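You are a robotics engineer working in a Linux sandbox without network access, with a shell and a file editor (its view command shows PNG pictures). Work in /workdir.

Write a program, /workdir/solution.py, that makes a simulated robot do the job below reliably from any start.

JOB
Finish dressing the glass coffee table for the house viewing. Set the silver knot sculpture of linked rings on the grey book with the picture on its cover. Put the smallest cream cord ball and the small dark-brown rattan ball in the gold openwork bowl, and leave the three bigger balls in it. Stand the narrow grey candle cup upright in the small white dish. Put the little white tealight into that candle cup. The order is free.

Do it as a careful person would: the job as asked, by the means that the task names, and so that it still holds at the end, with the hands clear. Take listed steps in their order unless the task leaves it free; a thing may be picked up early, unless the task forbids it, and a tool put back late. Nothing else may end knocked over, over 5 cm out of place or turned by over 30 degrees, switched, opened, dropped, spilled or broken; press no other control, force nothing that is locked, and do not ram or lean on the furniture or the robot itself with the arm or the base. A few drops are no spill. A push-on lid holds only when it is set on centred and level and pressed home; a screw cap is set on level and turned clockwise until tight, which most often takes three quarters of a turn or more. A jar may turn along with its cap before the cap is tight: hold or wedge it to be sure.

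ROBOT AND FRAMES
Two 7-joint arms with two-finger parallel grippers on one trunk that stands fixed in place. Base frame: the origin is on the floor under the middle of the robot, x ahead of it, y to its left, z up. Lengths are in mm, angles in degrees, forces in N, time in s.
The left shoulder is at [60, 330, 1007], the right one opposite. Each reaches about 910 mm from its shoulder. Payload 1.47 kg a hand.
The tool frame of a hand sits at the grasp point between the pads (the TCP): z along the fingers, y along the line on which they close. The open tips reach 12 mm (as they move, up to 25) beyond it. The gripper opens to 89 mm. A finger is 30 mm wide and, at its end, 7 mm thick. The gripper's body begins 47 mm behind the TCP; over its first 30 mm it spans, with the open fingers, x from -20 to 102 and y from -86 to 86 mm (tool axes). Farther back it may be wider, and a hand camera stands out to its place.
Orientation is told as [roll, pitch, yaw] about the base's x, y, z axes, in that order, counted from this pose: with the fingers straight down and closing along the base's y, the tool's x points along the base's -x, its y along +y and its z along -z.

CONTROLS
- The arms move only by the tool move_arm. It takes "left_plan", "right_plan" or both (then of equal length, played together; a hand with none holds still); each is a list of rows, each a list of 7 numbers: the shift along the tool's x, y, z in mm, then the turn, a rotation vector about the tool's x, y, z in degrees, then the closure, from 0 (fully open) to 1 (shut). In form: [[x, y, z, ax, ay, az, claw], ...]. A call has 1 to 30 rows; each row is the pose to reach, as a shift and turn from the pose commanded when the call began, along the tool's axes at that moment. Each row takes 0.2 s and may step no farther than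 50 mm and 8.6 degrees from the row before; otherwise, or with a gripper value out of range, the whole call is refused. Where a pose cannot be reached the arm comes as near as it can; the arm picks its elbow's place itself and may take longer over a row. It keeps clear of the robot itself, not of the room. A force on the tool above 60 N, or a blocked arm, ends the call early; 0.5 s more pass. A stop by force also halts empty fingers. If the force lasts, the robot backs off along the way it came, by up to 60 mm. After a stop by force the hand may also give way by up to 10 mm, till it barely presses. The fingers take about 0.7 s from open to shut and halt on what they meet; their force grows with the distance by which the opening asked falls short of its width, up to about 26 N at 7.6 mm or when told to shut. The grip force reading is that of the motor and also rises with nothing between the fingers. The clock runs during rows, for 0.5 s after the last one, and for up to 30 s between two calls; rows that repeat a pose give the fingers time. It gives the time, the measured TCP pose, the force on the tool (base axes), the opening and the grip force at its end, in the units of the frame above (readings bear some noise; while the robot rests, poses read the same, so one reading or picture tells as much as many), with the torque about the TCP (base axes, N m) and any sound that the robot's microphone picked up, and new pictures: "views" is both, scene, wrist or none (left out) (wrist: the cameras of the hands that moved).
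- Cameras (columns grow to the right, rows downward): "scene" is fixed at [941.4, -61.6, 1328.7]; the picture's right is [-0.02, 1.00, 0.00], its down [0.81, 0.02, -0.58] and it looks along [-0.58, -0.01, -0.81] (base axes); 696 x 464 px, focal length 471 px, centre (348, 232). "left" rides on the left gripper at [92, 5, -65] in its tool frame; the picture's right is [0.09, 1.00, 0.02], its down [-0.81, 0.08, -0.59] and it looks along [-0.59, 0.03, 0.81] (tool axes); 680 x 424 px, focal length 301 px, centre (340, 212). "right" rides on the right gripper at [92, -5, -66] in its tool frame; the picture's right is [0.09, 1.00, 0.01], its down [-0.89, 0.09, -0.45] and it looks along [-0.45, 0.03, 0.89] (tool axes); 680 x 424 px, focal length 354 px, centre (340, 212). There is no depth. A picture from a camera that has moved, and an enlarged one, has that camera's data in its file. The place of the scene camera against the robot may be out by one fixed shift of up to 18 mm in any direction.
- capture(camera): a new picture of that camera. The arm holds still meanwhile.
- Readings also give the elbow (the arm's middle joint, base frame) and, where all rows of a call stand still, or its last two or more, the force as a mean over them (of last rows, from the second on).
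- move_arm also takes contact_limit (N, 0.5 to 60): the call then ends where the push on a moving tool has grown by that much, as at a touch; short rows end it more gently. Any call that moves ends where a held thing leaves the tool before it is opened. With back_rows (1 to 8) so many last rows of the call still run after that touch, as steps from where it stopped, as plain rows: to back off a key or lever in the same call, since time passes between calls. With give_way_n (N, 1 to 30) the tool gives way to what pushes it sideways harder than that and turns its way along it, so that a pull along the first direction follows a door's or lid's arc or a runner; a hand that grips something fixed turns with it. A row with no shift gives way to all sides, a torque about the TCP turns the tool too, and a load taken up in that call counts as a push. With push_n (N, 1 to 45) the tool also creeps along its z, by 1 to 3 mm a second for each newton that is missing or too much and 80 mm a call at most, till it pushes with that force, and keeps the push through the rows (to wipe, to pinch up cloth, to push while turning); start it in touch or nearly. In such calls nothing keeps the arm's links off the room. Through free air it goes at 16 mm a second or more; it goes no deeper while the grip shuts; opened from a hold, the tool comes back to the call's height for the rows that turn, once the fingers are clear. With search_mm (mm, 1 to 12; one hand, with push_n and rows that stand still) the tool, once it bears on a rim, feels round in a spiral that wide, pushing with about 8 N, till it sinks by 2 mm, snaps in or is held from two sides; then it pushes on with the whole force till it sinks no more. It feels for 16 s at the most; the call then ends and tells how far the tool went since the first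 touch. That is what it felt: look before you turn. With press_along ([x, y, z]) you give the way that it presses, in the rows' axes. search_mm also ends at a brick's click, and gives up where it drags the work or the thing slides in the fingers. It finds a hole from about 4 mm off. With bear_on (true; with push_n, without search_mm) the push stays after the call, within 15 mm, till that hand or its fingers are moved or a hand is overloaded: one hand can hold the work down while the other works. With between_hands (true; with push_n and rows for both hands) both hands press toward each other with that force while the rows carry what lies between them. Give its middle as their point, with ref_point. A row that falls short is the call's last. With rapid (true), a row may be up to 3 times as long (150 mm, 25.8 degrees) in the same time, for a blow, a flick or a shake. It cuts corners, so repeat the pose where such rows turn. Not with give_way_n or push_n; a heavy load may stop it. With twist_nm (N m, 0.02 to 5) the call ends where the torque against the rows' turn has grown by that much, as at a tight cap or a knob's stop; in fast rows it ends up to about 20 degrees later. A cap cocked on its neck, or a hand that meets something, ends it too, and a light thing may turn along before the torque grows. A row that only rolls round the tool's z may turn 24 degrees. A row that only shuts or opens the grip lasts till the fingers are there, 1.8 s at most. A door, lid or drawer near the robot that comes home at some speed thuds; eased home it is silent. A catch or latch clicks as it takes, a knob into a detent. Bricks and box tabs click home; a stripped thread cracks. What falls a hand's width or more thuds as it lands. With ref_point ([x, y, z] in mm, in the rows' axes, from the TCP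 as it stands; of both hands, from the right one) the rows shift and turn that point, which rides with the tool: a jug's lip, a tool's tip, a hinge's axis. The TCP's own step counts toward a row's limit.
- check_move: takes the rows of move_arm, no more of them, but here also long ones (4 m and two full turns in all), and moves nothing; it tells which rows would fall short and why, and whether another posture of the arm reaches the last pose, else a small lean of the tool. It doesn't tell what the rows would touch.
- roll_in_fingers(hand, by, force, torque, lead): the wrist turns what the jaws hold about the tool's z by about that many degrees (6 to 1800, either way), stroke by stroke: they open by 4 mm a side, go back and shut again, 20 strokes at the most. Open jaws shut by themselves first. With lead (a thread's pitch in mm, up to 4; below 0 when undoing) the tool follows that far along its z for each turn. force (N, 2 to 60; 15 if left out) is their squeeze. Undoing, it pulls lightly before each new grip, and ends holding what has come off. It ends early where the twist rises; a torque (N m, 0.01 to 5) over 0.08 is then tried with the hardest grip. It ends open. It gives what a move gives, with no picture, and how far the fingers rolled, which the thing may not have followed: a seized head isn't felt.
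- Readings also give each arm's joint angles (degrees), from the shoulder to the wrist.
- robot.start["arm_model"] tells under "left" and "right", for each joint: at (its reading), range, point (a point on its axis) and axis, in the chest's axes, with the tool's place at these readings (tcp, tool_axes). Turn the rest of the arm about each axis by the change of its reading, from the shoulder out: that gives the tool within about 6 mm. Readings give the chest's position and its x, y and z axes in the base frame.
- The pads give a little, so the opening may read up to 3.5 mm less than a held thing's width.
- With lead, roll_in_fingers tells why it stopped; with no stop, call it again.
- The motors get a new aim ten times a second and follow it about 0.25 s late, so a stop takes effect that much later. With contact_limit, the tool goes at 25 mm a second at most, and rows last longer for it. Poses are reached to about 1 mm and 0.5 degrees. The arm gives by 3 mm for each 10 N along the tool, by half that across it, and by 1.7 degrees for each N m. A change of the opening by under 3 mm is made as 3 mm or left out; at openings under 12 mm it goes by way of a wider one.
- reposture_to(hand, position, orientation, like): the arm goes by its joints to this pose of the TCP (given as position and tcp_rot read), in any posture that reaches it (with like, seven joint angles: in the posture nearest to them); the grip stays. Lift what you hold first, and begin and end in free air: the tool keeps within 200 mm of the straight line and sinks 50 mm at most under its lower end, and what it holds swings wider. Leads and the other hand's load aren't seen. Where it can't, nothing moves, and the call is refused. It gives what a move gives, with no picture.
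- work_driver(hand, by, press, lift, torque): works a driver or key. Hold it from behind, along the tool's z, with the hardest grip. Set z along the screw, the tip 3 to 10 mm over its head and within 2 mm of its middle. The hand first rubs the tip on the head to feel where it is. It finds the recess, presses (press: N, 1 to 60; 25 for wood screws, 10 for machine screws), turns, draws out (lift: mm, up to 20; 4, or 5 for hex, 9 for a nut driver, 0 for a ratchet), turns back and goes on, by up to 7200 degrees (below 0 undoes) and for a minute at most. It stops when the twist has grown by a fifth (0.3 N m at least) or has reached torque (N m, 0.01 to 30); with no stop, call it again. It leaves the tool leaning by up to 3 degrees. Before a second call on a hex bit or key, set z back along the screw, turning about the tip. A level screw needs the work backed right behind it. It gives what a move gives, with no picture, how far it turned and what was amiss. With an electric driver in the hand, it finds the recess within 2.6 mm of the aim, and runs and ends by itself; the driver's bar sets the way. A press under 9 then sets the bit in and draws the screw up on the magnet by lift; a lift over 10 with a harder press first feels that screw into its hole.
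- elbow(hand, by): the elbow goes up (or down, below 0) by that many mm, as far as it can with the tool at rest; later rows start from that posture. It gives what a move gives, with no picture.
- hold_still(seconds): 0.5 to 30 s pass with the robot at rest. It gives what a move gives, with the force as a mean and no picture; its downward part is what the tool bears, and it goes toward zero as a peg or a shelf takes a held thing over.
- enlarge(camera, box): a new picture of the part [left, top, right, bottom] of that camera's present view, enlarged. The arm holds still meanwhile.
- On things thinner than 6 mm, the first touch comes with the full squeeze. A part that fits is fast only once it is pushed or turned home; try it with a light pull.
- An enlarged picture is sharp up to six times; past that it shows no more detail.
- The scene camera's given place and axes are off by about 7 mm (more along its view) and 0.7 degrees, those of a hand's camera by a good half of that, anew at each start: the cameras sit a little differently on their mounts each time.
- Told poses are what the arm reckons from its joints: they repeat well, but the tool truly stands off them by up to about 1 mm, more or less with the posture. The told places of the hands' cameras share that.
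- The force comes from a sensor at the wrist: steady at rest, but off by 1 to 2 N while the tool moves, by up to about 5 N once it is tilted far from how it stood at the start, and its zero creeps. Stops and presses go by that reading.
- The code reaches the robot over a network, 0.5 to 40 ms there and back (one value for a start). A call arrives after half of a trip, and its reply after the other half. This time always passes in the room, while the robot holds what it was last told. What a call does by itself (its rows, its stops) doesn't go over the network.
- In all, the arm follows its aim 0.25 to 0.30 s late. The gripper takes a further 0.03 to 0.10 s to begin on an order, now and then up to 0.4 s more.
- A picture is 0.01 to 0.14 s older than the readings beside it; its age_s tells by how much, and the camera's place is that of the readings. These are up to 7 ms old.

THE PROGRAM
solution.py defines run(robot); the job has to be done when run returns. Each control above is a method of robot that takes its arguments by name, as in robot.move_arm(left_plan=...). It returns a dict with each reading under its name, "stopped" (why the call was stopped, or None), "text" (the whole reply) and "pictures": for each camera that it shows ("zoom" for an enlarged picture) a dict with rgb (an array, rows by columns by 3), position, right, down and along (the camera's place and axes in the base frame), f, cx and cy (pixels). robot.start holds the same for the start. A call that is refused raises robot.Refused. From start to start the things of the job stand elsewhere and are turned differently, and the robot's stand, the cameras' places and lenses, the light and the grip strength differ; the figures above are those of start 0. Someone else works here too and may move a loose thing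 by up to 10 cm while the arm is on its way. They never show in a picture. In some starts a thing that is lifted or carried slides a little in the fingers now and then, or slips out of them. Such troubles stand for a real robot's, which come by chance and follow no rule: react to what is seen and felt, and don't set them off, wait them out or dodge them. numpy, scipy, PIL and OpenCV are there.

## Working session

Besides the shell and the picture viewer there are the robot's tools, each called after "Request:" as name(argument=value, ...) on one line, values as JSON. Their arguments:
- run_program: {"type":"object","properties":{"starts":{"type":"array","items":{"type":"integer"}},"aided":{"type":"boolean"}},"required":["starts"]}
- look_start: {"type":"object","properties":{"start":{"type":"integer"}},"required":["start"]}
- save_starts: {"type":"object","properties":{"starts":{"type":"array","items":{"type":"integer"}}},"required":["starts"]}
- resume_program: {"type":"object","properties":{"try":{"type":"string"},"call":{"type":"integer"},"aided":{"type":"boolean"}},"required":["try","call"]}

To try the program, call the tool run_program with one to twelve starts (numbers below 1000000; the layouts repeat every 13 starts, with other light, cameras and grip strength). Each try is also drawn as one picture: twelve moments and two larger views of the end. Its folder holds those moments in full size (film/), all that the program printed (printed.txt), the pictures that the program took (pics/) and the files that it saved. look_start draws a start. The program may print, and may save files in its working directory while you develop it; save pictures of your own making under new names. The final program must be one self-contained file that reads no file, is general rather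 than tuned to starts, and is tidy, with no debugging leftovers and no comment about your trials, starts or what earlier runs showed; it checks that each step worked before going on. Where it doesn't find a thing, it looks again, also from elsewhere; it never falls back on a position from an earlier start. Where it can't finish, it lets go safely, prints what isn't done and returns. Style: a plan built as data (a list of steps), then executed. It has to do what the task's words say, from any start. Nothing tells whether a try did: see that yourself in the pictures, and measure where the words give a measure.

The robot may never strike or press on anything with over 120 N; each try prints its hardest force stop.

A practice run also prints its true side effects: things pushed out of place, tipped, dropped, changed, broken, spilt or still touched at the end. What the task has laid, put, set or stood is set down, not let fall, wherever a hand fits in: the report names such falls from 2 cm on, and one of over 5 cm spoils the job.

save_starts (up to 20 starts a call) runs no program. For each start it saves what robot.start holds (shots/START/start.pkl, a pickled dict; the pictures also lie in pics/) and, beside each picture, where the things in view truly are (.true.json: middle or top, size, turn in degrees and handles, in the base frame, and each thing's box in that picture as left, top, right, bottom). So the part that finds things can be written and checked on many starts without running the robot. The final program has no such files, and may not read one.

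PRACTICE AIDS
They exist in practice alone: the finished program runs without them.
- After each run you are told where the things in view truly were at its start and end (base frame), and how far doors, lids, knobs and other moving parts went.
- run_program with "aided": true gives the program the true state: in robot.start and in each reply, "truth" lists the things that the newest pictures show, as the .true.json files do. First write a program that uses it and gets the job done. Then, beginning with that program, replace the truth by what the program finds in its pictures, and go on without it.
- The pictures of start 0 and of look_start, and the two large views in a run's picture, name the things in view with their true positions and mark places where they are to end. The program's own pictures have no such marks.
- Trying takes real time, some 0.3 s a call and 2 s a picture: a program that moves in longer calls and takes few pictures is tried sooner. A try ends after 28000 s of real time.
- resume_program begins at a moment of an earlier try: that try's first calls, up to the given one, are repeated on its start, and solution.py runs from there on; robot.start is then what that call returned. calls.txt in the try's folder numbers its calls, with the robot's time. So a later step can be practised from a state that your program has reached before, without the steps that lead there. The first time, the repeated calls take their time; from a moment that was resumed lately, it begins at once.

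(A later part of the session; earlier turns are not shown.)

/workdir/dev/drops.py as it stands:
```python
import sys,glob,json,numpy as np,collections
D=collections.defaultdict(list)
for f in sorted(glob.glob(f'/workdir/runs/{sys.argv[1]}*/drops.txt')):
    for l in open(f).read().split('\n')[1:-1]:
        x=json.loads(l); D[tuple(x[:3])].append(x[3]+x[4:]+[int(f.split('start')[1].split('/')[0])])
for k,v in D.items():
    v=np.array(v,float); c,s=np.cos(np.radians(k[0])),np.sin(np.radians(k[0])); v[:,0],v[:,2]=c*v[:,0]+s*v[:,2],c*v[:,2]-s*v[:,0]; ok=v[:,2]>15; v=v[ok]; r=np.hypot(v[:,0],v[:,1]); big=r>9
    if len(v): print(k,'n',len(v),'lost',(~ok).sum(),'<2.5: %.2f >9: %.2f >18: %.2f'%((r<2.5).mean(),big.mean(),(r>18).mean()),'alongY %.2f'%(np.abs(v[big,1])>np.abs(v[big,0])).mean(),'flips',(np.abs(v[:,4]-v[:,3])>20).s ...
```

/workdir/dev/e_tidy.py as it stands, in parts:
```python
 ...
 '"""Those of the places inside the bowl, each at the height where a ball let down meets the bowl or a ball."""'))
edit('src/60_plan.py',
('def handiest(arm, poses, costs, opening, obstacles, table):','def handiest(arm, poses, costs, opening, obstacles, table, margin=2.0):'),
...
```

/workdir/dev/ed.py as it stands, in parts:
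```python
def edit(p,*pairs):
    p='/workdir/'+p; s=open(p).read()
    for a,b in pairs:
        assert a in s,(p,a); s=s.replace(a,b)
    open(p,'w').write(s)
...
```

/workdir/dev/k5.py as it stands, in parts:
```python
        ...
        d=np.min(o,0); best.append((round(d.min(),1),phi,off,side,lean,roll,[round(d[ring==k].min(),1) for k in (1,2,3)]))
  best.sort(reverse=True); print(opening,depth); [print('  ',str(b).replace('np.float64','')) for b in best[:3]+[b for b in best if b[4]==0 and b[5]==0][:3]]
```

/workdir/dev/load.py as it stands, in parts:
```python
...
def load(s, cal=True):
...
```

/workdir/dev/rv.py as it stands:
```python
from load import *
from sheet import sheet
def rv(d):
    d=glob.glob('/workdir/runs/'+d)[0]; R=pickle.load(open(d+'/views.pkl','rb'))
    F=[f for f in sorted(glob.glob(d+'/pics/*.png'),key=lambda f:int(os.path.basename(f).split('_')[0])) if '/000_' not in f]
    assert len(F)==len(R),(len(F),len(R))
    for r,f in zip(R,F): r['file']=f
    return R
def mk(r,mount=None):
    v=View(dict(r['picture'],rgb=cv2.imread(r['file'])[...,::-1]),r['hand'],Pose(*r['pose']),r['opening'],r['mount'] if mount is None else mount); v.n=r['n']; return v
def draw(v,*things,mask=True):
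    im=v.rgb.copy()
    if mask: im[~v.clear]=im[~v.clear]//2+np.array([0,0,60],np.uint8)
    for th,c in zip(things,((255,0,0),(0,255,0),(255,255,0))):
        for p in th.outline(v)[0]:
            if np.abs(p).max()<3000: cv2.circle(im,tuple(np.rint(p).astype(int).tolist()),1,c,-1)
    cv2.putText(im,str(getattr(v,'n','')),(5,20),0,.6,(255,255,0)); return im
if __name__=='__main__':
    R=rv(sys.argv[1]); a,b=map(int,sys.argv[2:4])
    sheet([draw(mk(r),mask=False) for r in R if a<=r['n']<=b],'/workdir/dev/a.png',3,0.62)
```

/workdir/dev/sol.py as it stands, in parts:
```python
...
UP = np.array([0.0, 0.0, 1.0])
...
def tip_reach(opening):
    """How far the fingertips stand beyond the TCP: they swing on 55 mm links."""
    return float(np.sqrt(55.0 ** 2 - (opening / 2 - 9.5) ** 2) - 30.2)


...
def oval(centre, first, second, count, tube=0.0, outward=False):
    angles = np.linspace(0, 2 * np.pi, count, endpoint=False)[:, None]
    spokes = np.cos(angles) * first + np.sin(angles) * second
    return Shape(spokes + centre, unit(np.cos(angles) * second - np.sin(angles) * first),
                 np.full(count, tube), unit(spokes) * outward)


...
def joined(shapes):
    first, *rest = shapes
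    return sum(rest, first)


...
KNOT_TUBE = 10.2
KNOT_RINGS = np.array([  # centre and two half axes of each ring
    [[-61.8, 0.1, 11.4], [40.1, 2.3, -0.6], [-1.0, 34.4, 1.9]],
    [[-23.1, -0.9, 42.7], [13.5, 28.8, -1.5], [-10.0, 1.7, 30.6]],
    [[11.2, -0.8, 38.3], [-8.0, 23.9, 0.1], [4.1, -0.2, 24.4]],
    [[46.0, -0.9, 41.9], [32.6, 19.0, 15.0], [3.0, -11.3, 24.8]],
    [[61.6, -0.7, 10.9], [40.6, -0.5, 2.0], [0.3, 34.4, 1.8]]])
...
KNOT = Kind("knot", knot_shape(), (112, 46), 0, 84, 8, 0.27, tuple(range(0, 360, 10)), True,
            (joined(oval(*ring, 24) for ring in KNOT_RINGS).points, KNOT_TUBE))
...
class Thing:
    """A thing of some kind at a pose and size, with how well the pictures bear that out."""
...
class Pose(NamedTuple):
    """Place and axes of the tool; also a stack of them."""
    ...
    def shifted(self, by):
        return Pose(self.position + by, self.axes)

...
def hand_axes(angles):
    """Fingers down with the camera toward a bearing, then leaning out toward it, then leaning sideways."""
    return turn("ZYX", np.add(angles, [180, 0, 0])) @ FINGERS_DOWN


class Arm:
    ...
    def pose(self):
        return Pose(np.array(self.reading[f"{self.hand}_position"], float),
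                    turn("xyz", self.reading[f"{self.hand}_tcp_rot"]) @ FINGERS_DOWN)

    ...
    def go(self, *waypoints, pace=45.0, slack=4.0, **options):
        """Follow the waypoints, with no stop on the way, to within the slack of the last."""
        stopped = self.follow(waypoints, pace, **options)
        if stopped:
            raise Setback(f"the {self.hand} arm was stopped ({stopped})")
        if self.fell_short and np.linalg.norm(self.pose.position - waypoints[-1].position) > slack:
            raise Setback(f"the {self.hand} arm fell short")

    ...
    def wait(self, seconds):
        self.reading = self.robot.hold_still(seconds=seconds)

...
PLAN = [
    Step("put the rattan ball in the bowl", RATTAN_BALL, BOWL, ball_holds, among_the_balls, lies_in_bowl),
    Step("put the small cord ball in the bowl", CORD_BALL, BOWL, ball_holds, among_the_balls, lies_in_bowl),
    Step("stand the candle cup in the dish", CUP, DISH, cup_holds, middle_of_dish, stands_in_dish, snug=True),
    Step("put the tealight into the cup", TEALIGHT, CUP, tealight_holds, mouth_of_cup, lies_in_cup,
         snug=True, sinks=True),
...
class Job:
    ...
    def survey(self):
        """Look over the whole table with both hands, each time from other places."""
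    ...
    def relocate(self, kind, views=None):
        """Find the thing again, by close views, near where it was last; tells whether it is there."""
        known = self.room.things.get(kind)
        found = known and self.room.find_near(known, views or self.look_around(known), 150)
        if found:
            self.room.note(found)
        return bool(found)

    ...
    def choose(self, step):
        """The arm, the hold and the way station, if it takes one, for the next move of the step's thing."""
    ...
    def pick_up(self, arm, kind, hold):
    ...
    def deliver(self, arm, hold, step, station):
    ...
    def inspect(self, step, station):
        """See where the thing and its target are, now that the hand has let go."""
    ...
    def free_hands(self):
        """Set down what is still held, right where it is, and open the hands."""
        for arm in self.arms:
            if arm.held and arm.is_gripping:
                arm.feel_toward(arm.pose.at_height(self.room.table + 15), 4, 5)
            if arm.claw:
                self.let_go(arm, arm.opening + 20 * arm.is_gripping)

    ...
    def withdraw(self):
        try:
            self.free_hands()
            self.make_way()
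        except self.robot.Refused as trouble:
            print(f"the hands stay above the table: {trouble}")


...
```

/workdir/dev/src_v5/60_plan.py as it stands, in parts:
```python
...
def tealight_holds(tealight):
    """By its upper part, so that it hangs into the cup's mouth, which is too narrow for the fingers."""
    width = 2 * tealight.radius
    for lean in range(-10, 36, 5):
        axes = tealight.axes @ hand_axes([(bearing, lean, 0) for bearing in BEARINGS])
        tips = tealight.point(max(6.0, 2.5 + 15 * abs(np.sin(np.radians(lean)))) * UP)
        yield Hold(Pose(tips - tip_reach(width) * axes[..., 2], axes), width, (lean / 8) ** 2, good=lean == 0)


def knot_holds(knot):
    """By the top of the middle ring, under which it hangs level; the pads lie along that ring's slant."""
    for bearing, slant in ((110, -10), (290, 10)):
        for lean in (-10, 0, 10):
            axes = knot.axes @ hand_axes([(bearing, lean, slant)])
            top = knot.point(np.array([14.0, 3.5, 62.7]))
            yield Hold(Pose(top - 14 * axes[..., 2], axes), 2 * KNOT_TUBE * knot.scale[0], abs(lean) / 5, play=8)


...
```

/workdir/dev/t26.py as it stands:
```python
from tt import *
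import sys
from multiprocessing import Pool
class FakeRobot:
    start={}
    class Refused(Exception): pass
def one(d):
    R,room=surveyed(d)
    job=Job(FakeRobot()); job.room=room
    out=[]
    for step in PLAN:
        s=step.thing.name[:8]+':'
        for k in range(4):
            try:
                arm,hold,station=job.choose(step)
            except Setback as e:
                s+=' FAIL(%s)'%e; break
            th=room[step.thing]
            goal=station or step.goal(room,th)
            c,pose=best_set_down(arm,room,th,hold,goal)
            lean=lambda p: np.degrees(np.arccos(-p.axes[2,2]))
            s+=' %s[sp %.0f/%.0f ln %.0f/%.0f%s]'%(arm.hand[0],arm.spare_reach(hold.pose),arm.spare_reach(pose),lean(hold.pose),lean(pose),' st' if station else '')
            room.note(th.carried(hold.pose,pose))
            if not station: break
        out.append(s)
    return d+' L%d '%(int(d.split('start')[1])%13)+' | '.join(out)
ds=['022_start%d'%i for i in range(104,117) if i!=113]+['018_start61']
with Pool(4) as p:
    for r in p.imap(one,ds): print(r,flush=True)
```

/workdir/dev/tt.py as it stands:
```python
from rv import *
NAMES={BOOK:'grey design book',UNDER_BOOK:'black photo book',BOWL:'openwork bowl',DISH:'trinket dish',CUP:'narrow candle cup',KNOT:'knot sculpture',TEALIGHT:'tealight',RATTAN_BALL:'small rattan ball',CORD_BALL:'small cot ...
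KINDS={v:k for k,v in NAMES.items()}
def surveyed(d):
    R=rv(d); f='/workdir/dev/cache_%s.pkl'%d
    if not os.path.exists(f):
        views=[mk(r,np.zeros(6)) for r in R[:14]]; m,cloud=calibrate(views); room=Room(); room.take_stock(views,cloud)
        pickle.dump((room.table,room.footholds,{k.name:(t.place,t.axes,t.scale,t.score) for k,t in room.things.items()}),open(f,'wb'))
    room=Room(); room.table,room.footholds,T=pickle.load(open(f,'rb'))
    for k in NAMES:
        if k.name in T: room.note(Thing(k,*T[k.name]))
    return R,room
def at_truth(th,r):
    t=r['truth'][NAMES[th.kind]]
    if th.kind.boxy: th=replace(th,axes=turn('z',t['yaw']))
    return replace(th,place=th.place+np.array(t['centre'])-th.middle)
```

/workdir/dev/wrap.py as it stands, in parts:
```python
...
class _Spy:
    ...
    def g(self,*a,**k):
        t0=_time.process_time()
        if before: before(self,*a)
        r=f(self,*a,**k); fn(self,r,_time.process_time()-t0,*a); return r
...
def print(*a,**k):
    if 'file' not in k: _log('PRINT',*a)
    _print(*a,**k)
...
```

```bash
cd /workdir && cp dev/sol.py solution.py; grep -H "TRUTH slid" runs/0[1-4]*/log.txt | sed 's/runs.//; s/.log.txt//; s/  */ /g' | awk -F_ '$1>=15' | cut -c1-130; cd dev; cat > t37.py <<'EOF'
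from tt import *
k=Thing(KNOT,np.zeros(3))
P=joined(oval(*ring,120) for ring in KNOT_RINGS).points; idx=np.repeat(np.arange(5),120)
def clearance(pose,opening,skip):
    L=(P[idx!=skip]-pose.position)@pose.axes; tip=tip_reach(opening); pad=opening/2; out=[]
    for lo,hi in (((-15,pad,tip-13),(15,pad+7,tip)),((-15,pad,tip-45),(15,pad+13,tip-14))):
        for s in (1,-1):
            q=L*[1,s,1]; out.append(np.linalg.norm(np.maximum(np.maximum(np.array(lo)-q,q-np.array(hi)),0),axis=1).min()-KNOT_TUBE)
    return np.array(out)
for bearing,slant in ((110,-10),):
  for lean in (-30,-20,-10,0,10,20,30):
    axes=hand_axes([bearing,lean,slant]); top=np.array([14.0,3.5,62.7])
    print(lean,[ (d,clearance(Pose(top-d*axes[:,2],axes),21.5,2).min().round(1),clearance(Pose(top-d*axes[:,2],axes),29.5,2).min().round(1)) for d in (14,11,8,5)])
EOF
python3 t37.py | sed 's/np.float64//g'
```

```text
015_start52:233 330.8 TRUTH slid knot sculpture [ 0.8 -0.3 0.9] tilt 12 at [467.0, -7.0, 551.0] w 21.3
015_start52:236 334.7 TRUTH slid knot sculpture [-0.6 0.3 -0.2] tilt 21 at [473.0, 100.0, 553.0] w 21.3
015_start52:239 338.5 TRUTH slid knot sculpture [ 0.7 -0.5 0.2] tilt 12 at [405.0, 93.0, 551.0] w 21.3
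015_start52:242 342.8 TRUTH slid knot sculpture [-0.2 -0.1 0.3] tilt 4 at [466.0, 34.0, 509.0] w 21.3
015_start53:134 203.2 TRUTH slid narrow candle cup [ 0. 0.9 108. ] tilt 0 at [623.0, -177.0, 430.0] w 0.0
015_start53:289 400.0 TRUTH slid knot sculpture [-0.6 0.6 3.5] tilt 5 at [451.0, -73.0, 509.0] w 20.8
015_start53:298 410.0 TRUTH slid knot sculpture [-0.4 -0.4 3.8] tilt 13 at [400.0, 13.0, 550.0] w 20.8
015_start53:301 413.8 TRUTH slid knot sculpture [0.1 1.4 2.4] tilt 9 at [455.0, -32.0, 548.0] w 20.8
015_start53:304 418.6 TRUTH slid knot sculpture [-0.8 -1.2 0.5] tilt 5 at [450.0, -75.0, 504.0] w 20.8
015_start53:306 421.7 TRUTH slid knot sculpture [ 2. -0.1 0.7] tilt 0 at [451.0, -74.0, 488.0] w 20.5
015_start54: 63 110.2 TRUTH slid small rattan ball [-1.2 0. -9.6] tilt 29 at [476.0, -286.0, 594.0] w 60.4
015_start54:234 348.6 TRUTH slid knot sculpture [0.2 1.2 0.1] tilt 11 at [548.0, 37.0, 562.0] w 21.2
015_start54:237 352.5 TRUTH slid knot sculpture [ 0.5 -0.6 0.1] tilt 26 at [466.0, 30.0, 564.0] w 21.2
015_start54:240 356.3 TRUTH slid knot sculpture [-0. 0.4 0.2] tilt 12 at [469.0, 191.0, 561.0] w 21.2
015_start54:243 361.1 TRUTH slid knot sculpture [ 0.4 -0.5 -0.5] tilt 0 at [540.0, 71.0, 519.0] w 21.2
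015_start55:247 357.8 TRUTH slid knot sculpture [ 0.3 0.3 -0.4] tilt 11 at [523.0, 63.0, 556.0] w 20.0
015_start55:250 361.6 TRUTH slid knot sculpture [ 0.5 -0.1 -0. ] tilt 21 at [388.0, 48.0, 559.0] w 20.0
015_start55:253 365.4 TRUTH slid knot sculpture [-1.6 0.2 0.2] tilt 11 at [469.0, 17.0, 557.0] w 20.0
015_start55:256 370.6 TRUTH slid knot sculpture [ 0.4 -0.1 0.1] tilt 0 at [484.0, -18.0, 505.0] w 20.0
015_start56:214 314.4 TRUTH slid knot sculpture [ 0.9 -0.2 0.5] tilt 11 at [528.0, -27.0, 565.0] w 22.0
015_start56:217 318.3 TRUTH slid knot sculpture [-1.5 0.9 -0.2] tilt 18 at [417.0, -10.0, 566.0] w 21.6
015_start56:220 322.1 TRUTH slid knot sculpture [-1.5 -0.9 -0.4] tilt 9 at [484.0, -52.0, 566.0] w 21.6
015_start56:223 327.1 TRUTH slid knot sculpture [1.7 0.6 0.3] tilt 2 at [475.0, -88.0, 528.0] w 21.6
018_start63: 97 162.7 TRUTH slid small cotton cord ball [-2. -0.1 2.1] tilt 40 at [429.0, 321.0, 586.0] w 47.2
018_start64:132 211.9 TRUTH slid narrow candle cup [-0.4 -0.3 36. ] tilt 1 at [333.0, -19.0, 496.0] w 62.4
018_start64:186 287.8 TRUTH slid narrow candle cup [0.3 0.3 2.9] tilt 0 at [336.0, -18.0, 527.0] w 60.9
018_start64:193 299.3 TRUTH slid narrow candle cup [-1.9 -0.3 10.7] tilt 0 at [673.0, -212.0, 437.0] w 60.9
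018_start64:274 414.1 TRUTH slid tealight [-0.3 -0.7 2.5] tilt 0 at [273.0, 69.0, 559.0] w 33.9
018_start64:308 461.9 TRUTH slid knot sculpture [-1.9 -0.6 2. ] tilt 4 at [409.0, 107.0, 587.0] w 20.1
018_start73: 64 112.0 TRUTH slid small rattan ball [-2.8 -0.4 -0.3] tilt 17 at [414.0, 304.0, 511.0] w 62.3
018_start73:231 337.0 TRUTH slid knot sculpture [-0.1 0.3 6.3] tilt 1 at [530.0, -302.0, 510.0] w 20.6
022_start104:196 299.7 TRUTH slid knot sculpture [-2.6 1.1 0.3] tilt 0 at [464.0, 62.0, 526.0] w 21.1
022_start105: 94 157.5 TRUTH slid small cotton cord ball [-3.5 1. 2.9] tilt 24 at [435.0, 286.0, 596.0] w 48.1
022_start107:224 348.3 TRUTH slid tealight [-0.6 0.6 2.5] tilt 0 at [306.0, -184.0, 528.0] w 34.0
022_start107:230 356.4 TRUTH slid tealight [-0.2 -0.6 2.6] tilt 0 at [306.0, -183.0, 476.0] w 34.0
022_start109:227 342.5 TRUTH slid knot sculpture [0.9 0.9 4. ] tilt 1 at [386.0, 9.0, 525.0] w 20.5
022_start109:230 345.4 TRUTH slid knot sculpture [ 0.6 -0.7 6. ] tilt 2 at [478.0, -51.0, 518.0] w 20.5
022_start111:163 256.1 TRUTH slid tealight [-1.3 0.2 2.2] tilt 0 at [640.0, -119.0, 425.0] w 32.6
022_start111:193 298.1 TRUTH slid tealight [-0.4 -0.4 3.7] tilt 0 at [274.0, -45.0, 519.0] w 32.6
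022_start111:199 306.0 TRUTH slid tealight [ 0.2 -0.5 4.1] tilt 0 at [274.0, -43.0, 466.0] w 32.6
022_start111:227 347.6 TRUTH slid knot sculpture [-0.3 0.8 5.3] tilt 0 at [383.0, 22.0, 517.0] w 21.5
022_start115:127 205.2 TRUTH slid narrow candle cup [ 8. 1.3 103.4] tilt 0 at [678.0, -237.0, 434.0] w 0.0
022_start115:164 255.2 TRUTH slid narrow candle cup [ 0.5 -7.8 116.9] tilt 0 at [677.0, -231.0, 434.0] w 0.0
022_start115:317 471.4 TRUTH slid tealight [-0.4 0.2 3. ] tilt 0 at [271.0, -93.0, 483.0] w 33.6
036_start213:191 302.3 TRUTH slid narrow candle cup [-0.5 -0.6 4.1] tilt 0 at [681.0, -134.0, 431.0] w 60.1
036_start213:379 571.4 TRUTH slid knot sculpture [-1.2 0.1 2.8] tilt 5 at [384.0, 40.0, 525.0] w 20.3
036_start213:385 581.1 TRUTH slid knot sculpture [ 1.1 -0.4 0.2] tilt 0 at [474.0, -48.0, 489.0] w 20.3
036_start215:102 168.8 TRUTH slid small cotton cord ball [-0.3 0.1 -2.8] tilt 34 at [485.0, 292.0, 586.0] w 38.3
039_start228:106 178.6 TRUTH slid small cotton cord ball [-3.5 -1.4 -2.4] tilt 12 at [575.0, 354.0, 460.0] w 46.1
039_start230:242 357.9 TRUTH slid knot sculpture [-0.6 0.6 3.5] tilt 1 at [485.0, -74.0, 530.0] w 21.6
-30 [(14, (-1.5), (-2.9)), (11, (-2.6), (-2.9)), (8, (-3.9), (-3.3)), (5, (-5.1), (-3.5))]
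-20 [(14, (-0.1), (-1.4)), (11, (-1.0), (-1.4)), (8, (-1.6), (-1.4)), (5, (-1.8), (-1.4))]
-10 [(14, (1.5), (-0.3)), (11, (1.4), (-0.3)), (8, (1.4), (-0.3)), (5, (1.4), (-0.3))]
0 [(14, (1.8), (0.9)), (11, (1.8), (0.5)), (8, (1.8), (0.4)), (5, (1.8), (0.4))]
10 [(14, (0.6), (-0.5)), (11, (0.6), (-0.5)), (8, (0.6), (-0.5)), (5, (0.6), (-0.5))]
20 [(14, (-1.5), (-2.8)), (11, (-1.5), (-2.8)), (8, (-1.5), (-2.8)), (5, (-1.5), (-2.8))]
30 [(14, (-4.3), (-5.7)), (11, (-4.3), (-5.7)), (8, (-4.3), (-5.7)), (5, (-4.3), (-5.7))]
```

```bash
cd /workdir && python3 dev/drops.py 021 | cut -c1-110; python3 dev/drops.py 020 | cut -c1-110; cd dev && python3 - <<'EOF'
from ed import *
edit('src/60_plan.py',('Pose(top - 14 * axes[..., 2], axes)','Pose(top - 6 * axes[..., 2], axes)'))
EOF
cd .. && sh dev/build.sh && cat > dev/t_knot2.py <<'EOF'


def run(robot):
    np.set_printoptions(precision=1, suppress=True)
    job=Job(robot); job.survey(); step=PLAN[-1]; out=open('knot.txt','w')
    for i in range(6):
        try:
            a,hold,station=job.choose(step)
            def kn(): return [t for t in a.reading['truth'] if t['name']=='knot sculpture'][0]
            def rel(): return (np.array(kn()['centre'])-a.pose.position)@a.pose.axes
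            p0=job.room[KNOT].place
            job.pick_up(a,KNOT,hold); g=a.pose; r0=rel(); w=a.opening; F=a.reading[a.hand+'_contact_force']
            a.go(g.shifted(12*UP),pace=4); a.go(g.shifted(110*UP),pace=25); a.wait(3)
            print(i,a.hand,'w',w,'F',F,'pushed',a.load.place-p0,'Fz',a.reading[a.hand+'_contact_force'][2],'slid',rel()-r0,'tilt',kn()['tilt'],file=out,flush=True)
            job.deliver(a,hold,step,None); job.inspect(step,None)
        except Setback as e:
            print(i,'SETBACK',e,file=out,flush=True); job.free_hands(); job.relocate(KNOT)
    job.withdraw()
EOF
cat dev/sol.py dev/t_knot2.py > solution.py
```

```text
(10, 6, 'relax') n 45 lost 1 <2.5: 0.40 >9: 0.33 >18: 0.16 alongY 0.87 flips 1 fell 0.00 F [33.7 34.  34. ] by
(20, 7.6, 'relax') n 44 lost 0 <2.5: 0.30 >9: 0.30 >18: 0.05 alongY 1.00 flips 0 fell 0.00 F [33.7 34.  34. ] 
(30, 10, 'relax') n 44 lost 0 <2.5: 0.39 >9: 0.27 >18: 0.11 alongY 0.92 flips 1 fell 0.00 F [33.7 34.  34. ] b
(0, 6, 'creep') n 44 lost 0 <2.5: 0.70 >9: 0.16 >18: 0.11 alongY 0.86 flips 1 fell 0.00 F [8.5 8.5 8.8] by sta
(0, 2, 'relax') n 45 lost 0 <2.5: 0.78 >9: 0.16 >18: 0.13 alongY 1.00 flips 0 fell 0.00 F [34. 34. 34.] by sta
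(0, 12, 'side') n 3 lost 0 <2.5: 0.67 >9: 0.33 >18: 0.33 alongY 1.00 flips 1 fell 0.00 F [15.5 15.5 15.5] by s
(0, 6, 'roll') n 61 lost 0 <2.5: 0.74 >9: 0.16 >18: 0.07 alongY 0.90 flips 1 fell 0.00 F [32.8 33.8 34. ] by s
(0, 9.5, 'roll') n 60 lost 0 <2.5: 0.70 >9: 0.20 >18: 0.15 alongY 1.00 flips 1 fell 0.00 F [32.8 33.8 34. ] by
(0, 2, 'roll') n 60 lost 0 <2.5: 0.70 >9: 0.10 >18: 0.07 alongY 1.00 flips 0 fell 0.00 F [32.8 33.8 34. ] by s
(0, 6, 'd-0.3') n 60 lost 0 <2.5: 0.77 >9: 0.15 >18: 0.07 alongY 1.00 flips 1 fell 1.00 F [0.  0.1 0.1] by sta
(0, 6, 'd0.1') n 60 lost 0 <2.5: 0.82 >9: 0.10 >18: 0.05 alongY 1.00 flips 1 fell 1.00 F [0.  0.1 0.2] by star
(0, 6, 'd0.5') n 59 lost 0 <2.5: 0.75 >9: 0.15 >18: 0.12 alongY 1.00 flips 1 fell 1.00 F [0.  0.1 0.1] by star
(0, 9.5, 'd0.5') n 58 lost 0 <2.5: 0.71 >9: 0.16 >18: 0.05 alongY 1.00 flips 0 fell 1.00 F [0.  0.1 0.1] by st
(0, 10.5, 'd1.2') n 58 lost 0 <2.5: 0.69 >9: 0.19 >18: 0.10 alongY 0.91 flips 0 fell 1.00 F [0.  0.1 0.1] by s
```

Request:
run_program(starts=[245,109,53,52,213], aided=true)

```text
start 245: the program ran to its end; ended at 414 s after 278 calls; force stops 0; side effects: none; picture: runs/043_start245/film.png
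truly, at the start (base frame, mm): knot sculpture middle [496.0, -241.0, 436.0], turned 0.0 degrees; grey design book middle [478.0, -40.0, 441.0], turned -97.0 degrees; small cotton cord ball middle [683.0, 93.0, 423.0], turned -36.0 degrees; small rattan ball middle [259.0, 48.0, 422.0], turned 115.0 degrees; narrow candle cup middle [670.0, -236.0, 434.0], turned -90.0 degrees; trinket dish top [267.0, -94.0, 399.0], turned -179.0 degrees; tealight middle [683.0, -21.0, 400.0], turned 153.0 degrees; votive top [670.0, -236.0, 396.0], turned -90.0 degrees; grey design book cover middle [480.0, -40.0, 450.0], turned to -0.0 degrees (shut 0.0, open 175.0); black photo book cover middle [485.0, -21.0, 428.0], turned to -0.0 degrees (shut 0.0, open 175.0); black photo book middle [487.0, -21.0, 411.0], turned 89.0 degrees; medium cotton cord ball middle [485.0, 312.0, 465.0], turned 4.0 degrees; trinket dish middle [267.0, -94.0, 403.0], turned -179.0 degrees
truly, at the end (base frame, mm): knot sculpture middle [478.0, -41.0, 495.0], turned 112.0 degrees; grey design book middle [479.0, -40.0, 441.0], turned -97.0 degrees; small cotton cord ball middle [683.0, 93.0, 423.0], turned -36.0 degrees; small rattan ball middle [259.0, 48.0, 422.0], turned 115.0 degrees; narrow candle cup middle [670.0, -236.0, 434.0], turned -90.0 degrees; trinket dish top [267.0, -94.0, 399.0], turned -179.0 degrees; tealight middle [683.0, -21.0, 400.0], turned 153.0 degrees; medium twine ball middle [469.0, 392.0, 464.0], turned -1.0 degrees; medium cotton cord ball middle [405.0, 341.0, 466.0], turned -3.0 degrees; openwork bowl middle [453.0, 348.0, 460.0], turned 2.0 degrees; medium cotton cord ball middle [485.0, 312.0, 465.0], turned 4.0 degrees
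truly, parts that move: grey design book cover turns from 0 (shut) to 175 (open) degrees: -0 at the start, -0 to -0 on the way, -0 at the end; black photo book cover turns from 0 (shut) to 175 (open) degrees: -0 at the start, -0 to -0 on the way, -0 at the end

start 109: the program ran to its end; ended at 423 s after 278 calls; force stops 0; side effects: none; picture: runs/043_start109/film.png
truly, at the start (base frame, mm): knot sculpture middle [495.0, -246.0, 431.0], turned 1.0 degrees; grey design book middle [476.0, -49.0, 436.0], turned -85.0 degrees; small cotton cord ball middle [664.0, 57.0, 420.0], turned 175.0 degrees; small rattan ball middle [285.0, 54.0, 419.0], turned 173.0 degrees; narrow candle cup middle [680.0, -137.0, 431.0], turned -72.0 degrees; trinket dish top [290.0, -190.0, 397.0], turned -81.0 degrees; tealight middle [688.0, -30.0, 397.0], turned 78.0 degrees; votive top [680.0, -137.0, 393.0], turned -72.0 degrees; medium twine ball middle [471.0, 273.0, 462.0], turned -138.0 degrees; medium cotton cord ball middle [483.0, 355.0, 463.0], turned -141.0 degrees; openwork bowl middle [452.0, 317.0, 458.0], turned -135.0 degrees; trinket dish middle [290.0, -190.0, 400.0], turned -81.0 degrees; medium cotton cord ball middle [404.0, 322.0, 462.0], turned -133.0 degrees; grey design book cover middle [477.0, -49.0, 445.0], turned to -0.0 degrees (shut 0.0, open 175.0); black photo book cover middle [489.0, -27.0, 424.0], turned to -0.0 degrees (shut 0.0, open 175.0)
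truly, at the end (base frame, mm): knot sculpture middle [477.0, -48.0, 489.0], turned 104.0 degrees; grey design book middle [476.0, -49.0, 436.0], turned -85.0 degrees; small cotton cord ball middle [664.0, 57.0, 420.0], turned 175.0 degrees; small rattan ball middle [285.0, 54.0, 419.0], turned 173.0 degrees; narrow candle cup middle [680.0, -137.0, 431.0], turned -72.0 degrees; trinket dish top [290.0, -190.0, 397.0], turned -81.0 degrees; tealight middle [688.0, -30.0, 397.0], turned 78.0 degrees; votive top [680.0, -137.0, 393.0], turned -72.0 degrees; medium cotton cord ball middle [483.0, 355.0, 463.0], turned -141.0 degrees; medium cotton cord ball middle [404.0, 322.0, 462.0], turned -133.0 degrees; openwork bowl middle [452.0, 317.0, 458.0], turned -135.0 degrees; medium twine ball middle [471.0, 273.0, 462.0], turned -138.0 degrees
truly, parts that move: grey design book cover turns from 0 (shut) to 175 (open) degrees: -0 at the start, -0 to -0 on the way, -0 at the end; black photo book cover turns from 0 (shut) to 175 (open) degrees: -0 at the start, -0 to -0 on the way, -0 at the end

start 53: the program ran to its end; ended at 418 s after 278 calls; force stops 0; side effects: none; picture: runs/043_start53/film.png
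truly, at the start (base frame, mm): knot sculpture middle [453.0, -276.0, 430.0], turned -4.0 degrees; grey design book middle [450.0, -72.0, 435.0], turned -91.0 degrees; small cotton cord ball middle [668.0, 160.0, 419.0], turned 0.0 degrees; small rattan ball middle [274.0, 2.0, 418.0], turned -87.0 degrees; narrow candle cup middle [623.0, -176.0, 430.0], turned 69.0 degrees; trinket dish top [260.0, -128.0, 395.0], turned -94.0 degrees; tealight middle [667.0, -34.0, 396.0], turned 32.0 degrees; votive top [623.0, -176.0, 392.0], turned 69.0 degrees; grey design book cover middle [452.0, -72.0, 444.0], turned to -0.0 degrees (shut 0.0, open 175.0); medium cotton cord ball middle [456.0, 246.0, 463.0], turned 73.0 degrees; medium cotton cord ball middle [504.0, 318.0, 462.0], turned 81.0 degrees; black photo book cover middle [453.0, -60.0, 423.0], turned to -0.0 degrees (shut 0.0, open 175.0); openwork bowl middle [461.0, 295.0, 458.0], turned 79.0 degrees; black photo book middle [454.0, -61.0, 406.0], turned 82.0 degrees; medium twine ball middle [420.0, 321.0, 462.0], turned 75.0 degrees; trinket dish middle [260.0, -128.0, 399.0], turned -94.0 degrees
truly, at the end (base frame, mm): knot sculpture middle [450.0, -72.0, 488.0], turned 109.0 degrees; grey design book middle [450.0, -72.0, 435.0], turned -91.0 degrees; small cotton cord ball middle [668.0, 160.0, 419.0], turned 0.0 degrees; openwork bowl top [461.0, 295.0, 417.0], turned 79.0 degrees; small rattan ball middle [274.0, 2.0, 418.0], turned -87.0 degrees; narrow candle cup middle [623.0, -176.0, 430.0], turned 69.0 degrees; trinket dish top [260.0, -128.0, 395.0], turned -94.0 degrees; tealight middle [667.0, -34.0, 396.0], turned 32.0 degrees; votive top [623.0, -176.0, 392.0], turned 69.0 degrees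; medium twine ball middle [420.0, 321.0, 462.0], turned 75.0 degrees; medium cotton cord ball middle [504.0, 318.0, 462.0], turned 81.0 degrees; openwork bowl middle [461.0, 295.0, 458.0], turned 79.0 degrees; medium cotton cord ball middle [456.0, 246.0, 463.0], turned 73.0 degrees
truly, parts that move: grey design book cover turns from 0 (shut) to 175 (open) degrees: -0 at the start, -0 to -0 on the way, -0 at the end; black photo book cover turns from 0 (shut) to 175 (open) degrees: -0 at the start, -0 to -0 on the way, -0 at the end

start 52: the program ran to its end; ended at 421 s after 278 calls; force stops 0; side effects: none; picture: runs/043_start52/film.png
truly, at the start (base frame, mm): knot sculpture middle [464.0, 248.0, 427.0], turned 180.0 degrees; grey design book middle [465.0, 34.0, 431.0], turned -91.0 degrees; small cotton cord ball middle [272.0, -61.0, 415.0], turned 100.0 degrees; small rattan ball middle [667.0, -152.0, 414.0], turned 90.0 degrees; narrow candle cup middle [280.0, 156.0, 426.0], turned -166.0 degrees; trinket dish top [684.0, 161.0, 391.0], turned -170.0 degrees; tealight middle [313.0, 49.0, 391.0], turned -97.0 degrees; votive top [280.0, 156.0, 387.0], turned -166.0 degrees; medium cotton cord ball middle [540.0, -285.0, 460.0], turned -162.0 degrees; medium cotton cord ball middle [452.0, -287.0, 459.0], turned -154.0 degrees; openwork bowl middle [497.0, -310.0, 454.0], turned -156.0 degrees; medium twine ball middle [498.0, -359.0, 458.0], turned -159.0 degrees; grey design book cover middle [466.0, 34.0, 441.0], turned to -0.0 degrees (shut 0.0, open 175.0); black photo book cover middle [476.0, 26.0, 419.0], turned to -0.0 degrees (shut 0.0, open 175.0)
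truly, at the end (base frame, mm): knot sculpture middle [465.0, 35.0, 486.0], turned -122.0 degrees; grey design book middle [465.0, 34.0, 431.0], turned -91.0 degrees; small cotton cord ball middle [272.0, -61.0, 415.0], turned 100.0 degrees; small rattan ball middle [667.0, -152.0, 414.0], turned 90.0 degrees; narrow candle cup middle [280.0, 156.0, 426.0], turned -166.0 degrees; trinket dish top [684.0, 161.0, 391.0], turned -170.0 degrees; tealight middle [313.0, 49.0, 391.0], turned -97.0 degrees; votive top [280.0, 156.0, 387.0], turned -166.0 degrees; medium twine ball middle [498.0, -359.0, 458.0], turned -159.0 degrees; medium cotton cord ball middle [452.0, -287.0, 459.0], turned -154.0 degrees; openwork bowl middle [497.0, -310.0, 454.0], turned -156.0 degrees; medium cotton cord ball middle [540.0, -285.0, 460.0], turned -162.0 degrees
truly, parts that move: grey design book cover turns from 0 (shut) to 175 (open) degrees: -0 at the start, -0 to -0 on the way, -0 at the end; black photo book cover turns from 0 (shut) to 175 (open) degrees: -0 at the start, -0 to -0 on the way, -0 at the end

start 213: the program ran to its end; ended at 428 s after 278 calls; force stops 0; side effects: none; picture: runs/043_start213/film.png
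truly, at the start (base frame, mm): knot sculpture middle [495.0, -246.0, 431.0], turned 1.0 degrees; grey design book middle [476.0, -49.0, 436.0], turned -85.0 degrees; small cotton cord ball middle [663.0, 58.0, 420.0], turned 174.0 degrees; small rattan ball middle [289.0, 62.0, 419.0], turned 173.0 degrees; narrow candle cup middle [680.0, -137.0, 431.0], turned -72.0 degrees; trinket dish top [290.0, -190.0, 397.0], turned -81.0 degrees; tealight middle [688.0, -30.0, 397.0], turned 78.0 degrees; votive top [680.0, -137.0, 393.0], turned -72.0 degrees; medium twine ball middle [471.0, 273.0, 462.0], turned -138.0 degrees; medium cotton cord ball middle [483.0, 355.0, 463.0], turned -141.0 degrees; openwork bowl middle [452.0, 317.0, 458.0], turned -135.0 degrees; medium cotton cord ball middle [404.0, 322.0, 462.0], turned -133.0 degrees
truly, at the end (base frame, mm): knot sculpture middle [475.0, -49.0, 489.0], turned 105.0 degrees; grey design book middle [476.0, -49.0, 436.0], turned -85.0 degrees; small cotton cord ball middle [663.0, 58.0, 420.0], turned 174.0 degrees; small rattan ball middle [289.0, 62.0, 419.0], turned 173.0 degrees; narrow candle cup middle [680.0, -137.0, 431.0], turned -72.0 degrees; trinket dish top [290.0, -190.0, 397.0], turned -81.0 degrees; tealight middle [688.0, -30.0, 397.0], turned 78.0 degrees; votive top [680.0, -137.0, 393.0], turned -72.0 degrees; medium cotton cord ball middle [483.0, 355.0, 463.0], turned -141.0 degrees; medium cotton cord ball middle [404.0, 322.0, 462.0], turned -133.0 degrees; openwork bowl middle [452.0, 317.0, 458.0], turned -135.0 degrees; medium twine ball middle [471.0, 273.0, 462.0], turned -138.0 degrees
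truly, parts that move: black photo book cover turns from 0 (shut) to 175 (open) degrees: -0 at the start, -0 to -0 on the way, -0 at the end; grey design book cover turns from 0 (shut) to 175 (open) degrees: -0 at the start, -0 to -0 on the way, -0 at the end
```

```bash
cd /workdir && tail -n 10 runs/043_*/knot.txt | cut -c1-150
```

```text
==> runs/043_start109/knot.txt <==
0 right w 20.5 F [0.3, -0.5, 0.5] pushed [ 0.8 -1.5  0. ] Fz -12.8 slid [-1.5  0.5  4.6] tilt 2
1 right w 20.5 F [1.0, 0.3, -0.1] pushed [0.9 0.3 0. ] Fz -12.7 slid [-0.9  0.5  3.9] tilt 1
2 right w 20.5 F [1.2, -0.6, 0.1] pushed [1.4 0.4 0. ] Fz -12.8 slid [1.  0.1 0.2] tilt 0
3 right w 20.5 F [0.8, 0.2, 0.0] pushed [ 0.8 -0.   0. ] Fz -12.7 slid [-1.   0.3  0.4] tilt 0
4 right w 20.5 F [1.6, -0.1, -0.2] pushed [ 1.6 -0.   0. ] Fz -13.0 slid [-2.5  0.7  6.6] tilt 7
5 right w 20.8 F [0.5, 0.2, 0.0] pushed [0.8 0.2 0. ] Fz -12.9 slid [0.8 0.1 0.5] tilt 0

==> runs/043_start213/knot.txt <==
0 right w 20.3 F [-0.8, 0.0, 1.8] pushed [ 0.9 -1.3  0. ] Fz -10.2 slid [ 0.1 -0.1 -0.6] tilt 0
1 right w 20.3 F [1.7, -1.2, 0.4] pushed [0.2 1.  0. ] Fz -10.5 slid [ 0.3 -0.3  0.2] tilt 0
2 right w 20.3 F [1.4, -1.3, -0.1] pushed [0.9 0.7 0. ] Fz -10.2 slid [0.5 0.1 0.3] tilt 0
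3 right w 20.3 F [-0.5, -2.0, 0.4] pushed [0.7 1.1 0. ] Fz -10.5 slid [-0.1 -0.   0. ] tilt 0
4 right w 20.3 F [1.5, -0.5, 1.0] pushed [0.4 0.3 0. ] Fz -10.2 slid [-0.4 -0.5  0.1] tilt 0
5 right w 20.3 F [0.8, -0.7, -0.5] pushed [0.5 0.5 0. ] Fz -10.4 slid [0.1 0.1 0.3] tilt 0

==> runs/043_start245/knot.txt <==
0 right w 21.2 F [-0.3, 0.1, 0.4] pushed [ 0.1 -0.6  0. ] Fz -9.6 slid [ 0.6 -0.5 -0.1] tilt 0
1 right w 21.2 F [1.2, -0.1, 0.0] pushed [0.  0.3 0. ] Fz -9.8 slid [-0.4  0.1 -0. ] tilt 0
2 right w 21.2 F [0.4, -0.1, 0.5] pushed [0.  0.4 0. ] Fz -9.7 slid [ 0.6 -0.4 -0. ] tilt 0
3 right w 21.2 F [0.9, 0.0, 0.0] pushed [ 1.3 -1.3  0. ] Fz -9.9 slid [ 0.2  0.3 -0.1] tilt 0
4 right w 21.2 F [-0.3, -2.5, 1.6] pushed [0.5 0.5 0. ] Fz -9.8 slid [-0.3  0.   0.4] tilt 0
5 right w 21.2 F [1.0, -0.3, 0.3] pushed [0.4 0.3 0. ] Fz -9.9 slid [-0.2  0.1 -0.4] tilt 0

==> runs/043_start52/knot.txt <==
0 left w 21.3 F [0.2, -0.6, 0.7] pushed [0.6 1.2 0. ] Fz -9.1 slid [-0.3  0.  -0. ] tilt 1
1 left w 21.3 F [-1.1, -1.1, -0.3] pushed [-0.1  0.5  0. ] Fz -9.1 slid [ 1.1  0.  -0. ] tilt 0
2 left w 21.3 F [0.0, 1.5, 0.8] pushed [-0.2 -0.2  0. ] Fz -9.2 slid [ 0.4 -0.3  0.1] tilt 1
3 left w 21.3 F [-0.1, 0.3, -0.1] pushed [0.6 0.4 0. ] Fz -9.2 slid [ 0.2  0.8 -0.3] tilt 0
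4 left w 21.3 F [-0.4, -0.1, 0.5] pushed [ 0.1 -0.1  0. ] Fz -9.4 slid [0.6 0.5 0. ] tilt 1
5 left w 21.3 F [-0.3, -0.4, -0.2] pushed [0.6 0.3 0. ] Fz -9.3 slid [-0.5 -0.   0.8] tilt 0

==> runs/043_start53/knot.txt <==
0 right w 20.5 F [-0.6, -0.1, 1.5] pushed [-0.2 -0.5  0. ] Fz -3.9 slid [ 0.   0.2 -0.4] tilt 0
1 right w 20.5 F [0.1, -0.3, 0.0] pushed [0.2 0.6 0. ] Fz -4.4 slid [-0.5  0.4  0.6] tilt 0
2 right w 20.5 F [-0.8, 1.2, 1.8] pushed [-0.7  1.2  0. ] Fz -4.2 slid [ 0.6  0.1 -0.2] tilt 0
3 right w 20.5 F [0.2, 0.1, 3.0] pushed [-0.1  1.3  0. ] Fz -4.3 slid [-0.8  0.2 -0.3] tilt 0
4 right w 20.5 F [0.3, 0.4, 0.8] pushed [0.1 0.4 0. ] Fz -3.6 slid [-0.9  0.4 -0.2] tilt 0
5 right w 20.5 F [0.8, 0.5, 1.2] pushed [-0.2  0.6  0. ] Fz -3.4 slid [0.2 0.5 0.3] tilt 0
```

```bash
cd /workdir/dev && python3 - <<'EOF'
from ed import *
edit('src/60_plan.py',('max(6.0, 2.5 + 15','max(4.0, 2.5 + 15'),('"""By its upper part, so that it hangs','"""With its foot left free, so that it hangs'))
EOF
cd .. && sh dev/build.sh && cp dev/sol.py solution.py && awk 'length>120' solution.py; rm -rf dev/src_v6; cp -r src dev/src_v6; cd dev; timeout 500 python3 t26.py 2>/dev/null | sed 's/rattan.*| tealight/tealight/' | cut -c1-140; tail -3 ../solution.py
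```

```text
022_start104 L0 tealight: l[sp 64/21 ln 0/0] | knot: l[sp 141/134 ln 10/10]
022_start105 L1 tealight: r[sp 10/54 ln 20/20 st] r[sp 11/8 ln 0/0] | knot: r[sp 167/164 ln 10/10]
022_start106 L2 tealight: l[sp 56/13 ln 10/10] | knot: l[sp 185/109 ln 10/10]
022_start107 L3 tealight: r[sp 6/59 ln 25/25 st] r[sp 12/43 ln nan/nan] | knot: r[sp 185/130 ln 10/10]
022_start108 L4 tealight: r[sp 7/28 ln 5/5 st] r[sp 12/13 ln 0/0] | knot: r[sp 159/182 ln 10/10]
022_start109 L5 tealight: r[sp 1/62 ln 25/25 st] r[sp 10/27 ln nan/nan] | knot: r[sp 132/153 ln 10/10]
022_start110 L6 tealight: r[sp 9/41 ln 10/10 st] r[sp 11/58 ln nan/nan] | knot: r[sp 117/146 ln 10/10]
022_start111 L7 tealight: r[sp 12/36 ln 10/10 st] r[sp 9/30 ln nan/nan] | knot: r[sp 154/161 ln 10/10]
022_start112 L8 tealight: r[sp 4/128 ln 15/15 st] r[sp 86/42 ln 0/0] | knot: r[sp 110/122 ln 10/10]
022_start114 L10 tealight: r[sp 4/135 ln 30/30 st] r[sp 75/68 ln 0/0] | knot: r[sp 147/180 ln 10/10]
022_start115 L11 tealight: r[sp 3/60 ln 25/25 st] r[sp 8/19 ln nan/nan] | knot: r[sp 131/148 ln 10/10]
022_start116 L12 tealight: l[sp 2/119 ln 20/20 st] r[sp 51/37 ln 0/0] | knot: r[sp 145/93 ln 10/10]
018_start61 L9 tealight: r[sp 12/28 ln 5/5 st] r[sp 13/8 ln 0/0] | knot: r[sp 175/160 ln 10/10]
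    for step in PLAN:
        if not job.is_done(step):
            print(f"not done: {step.text}")
```

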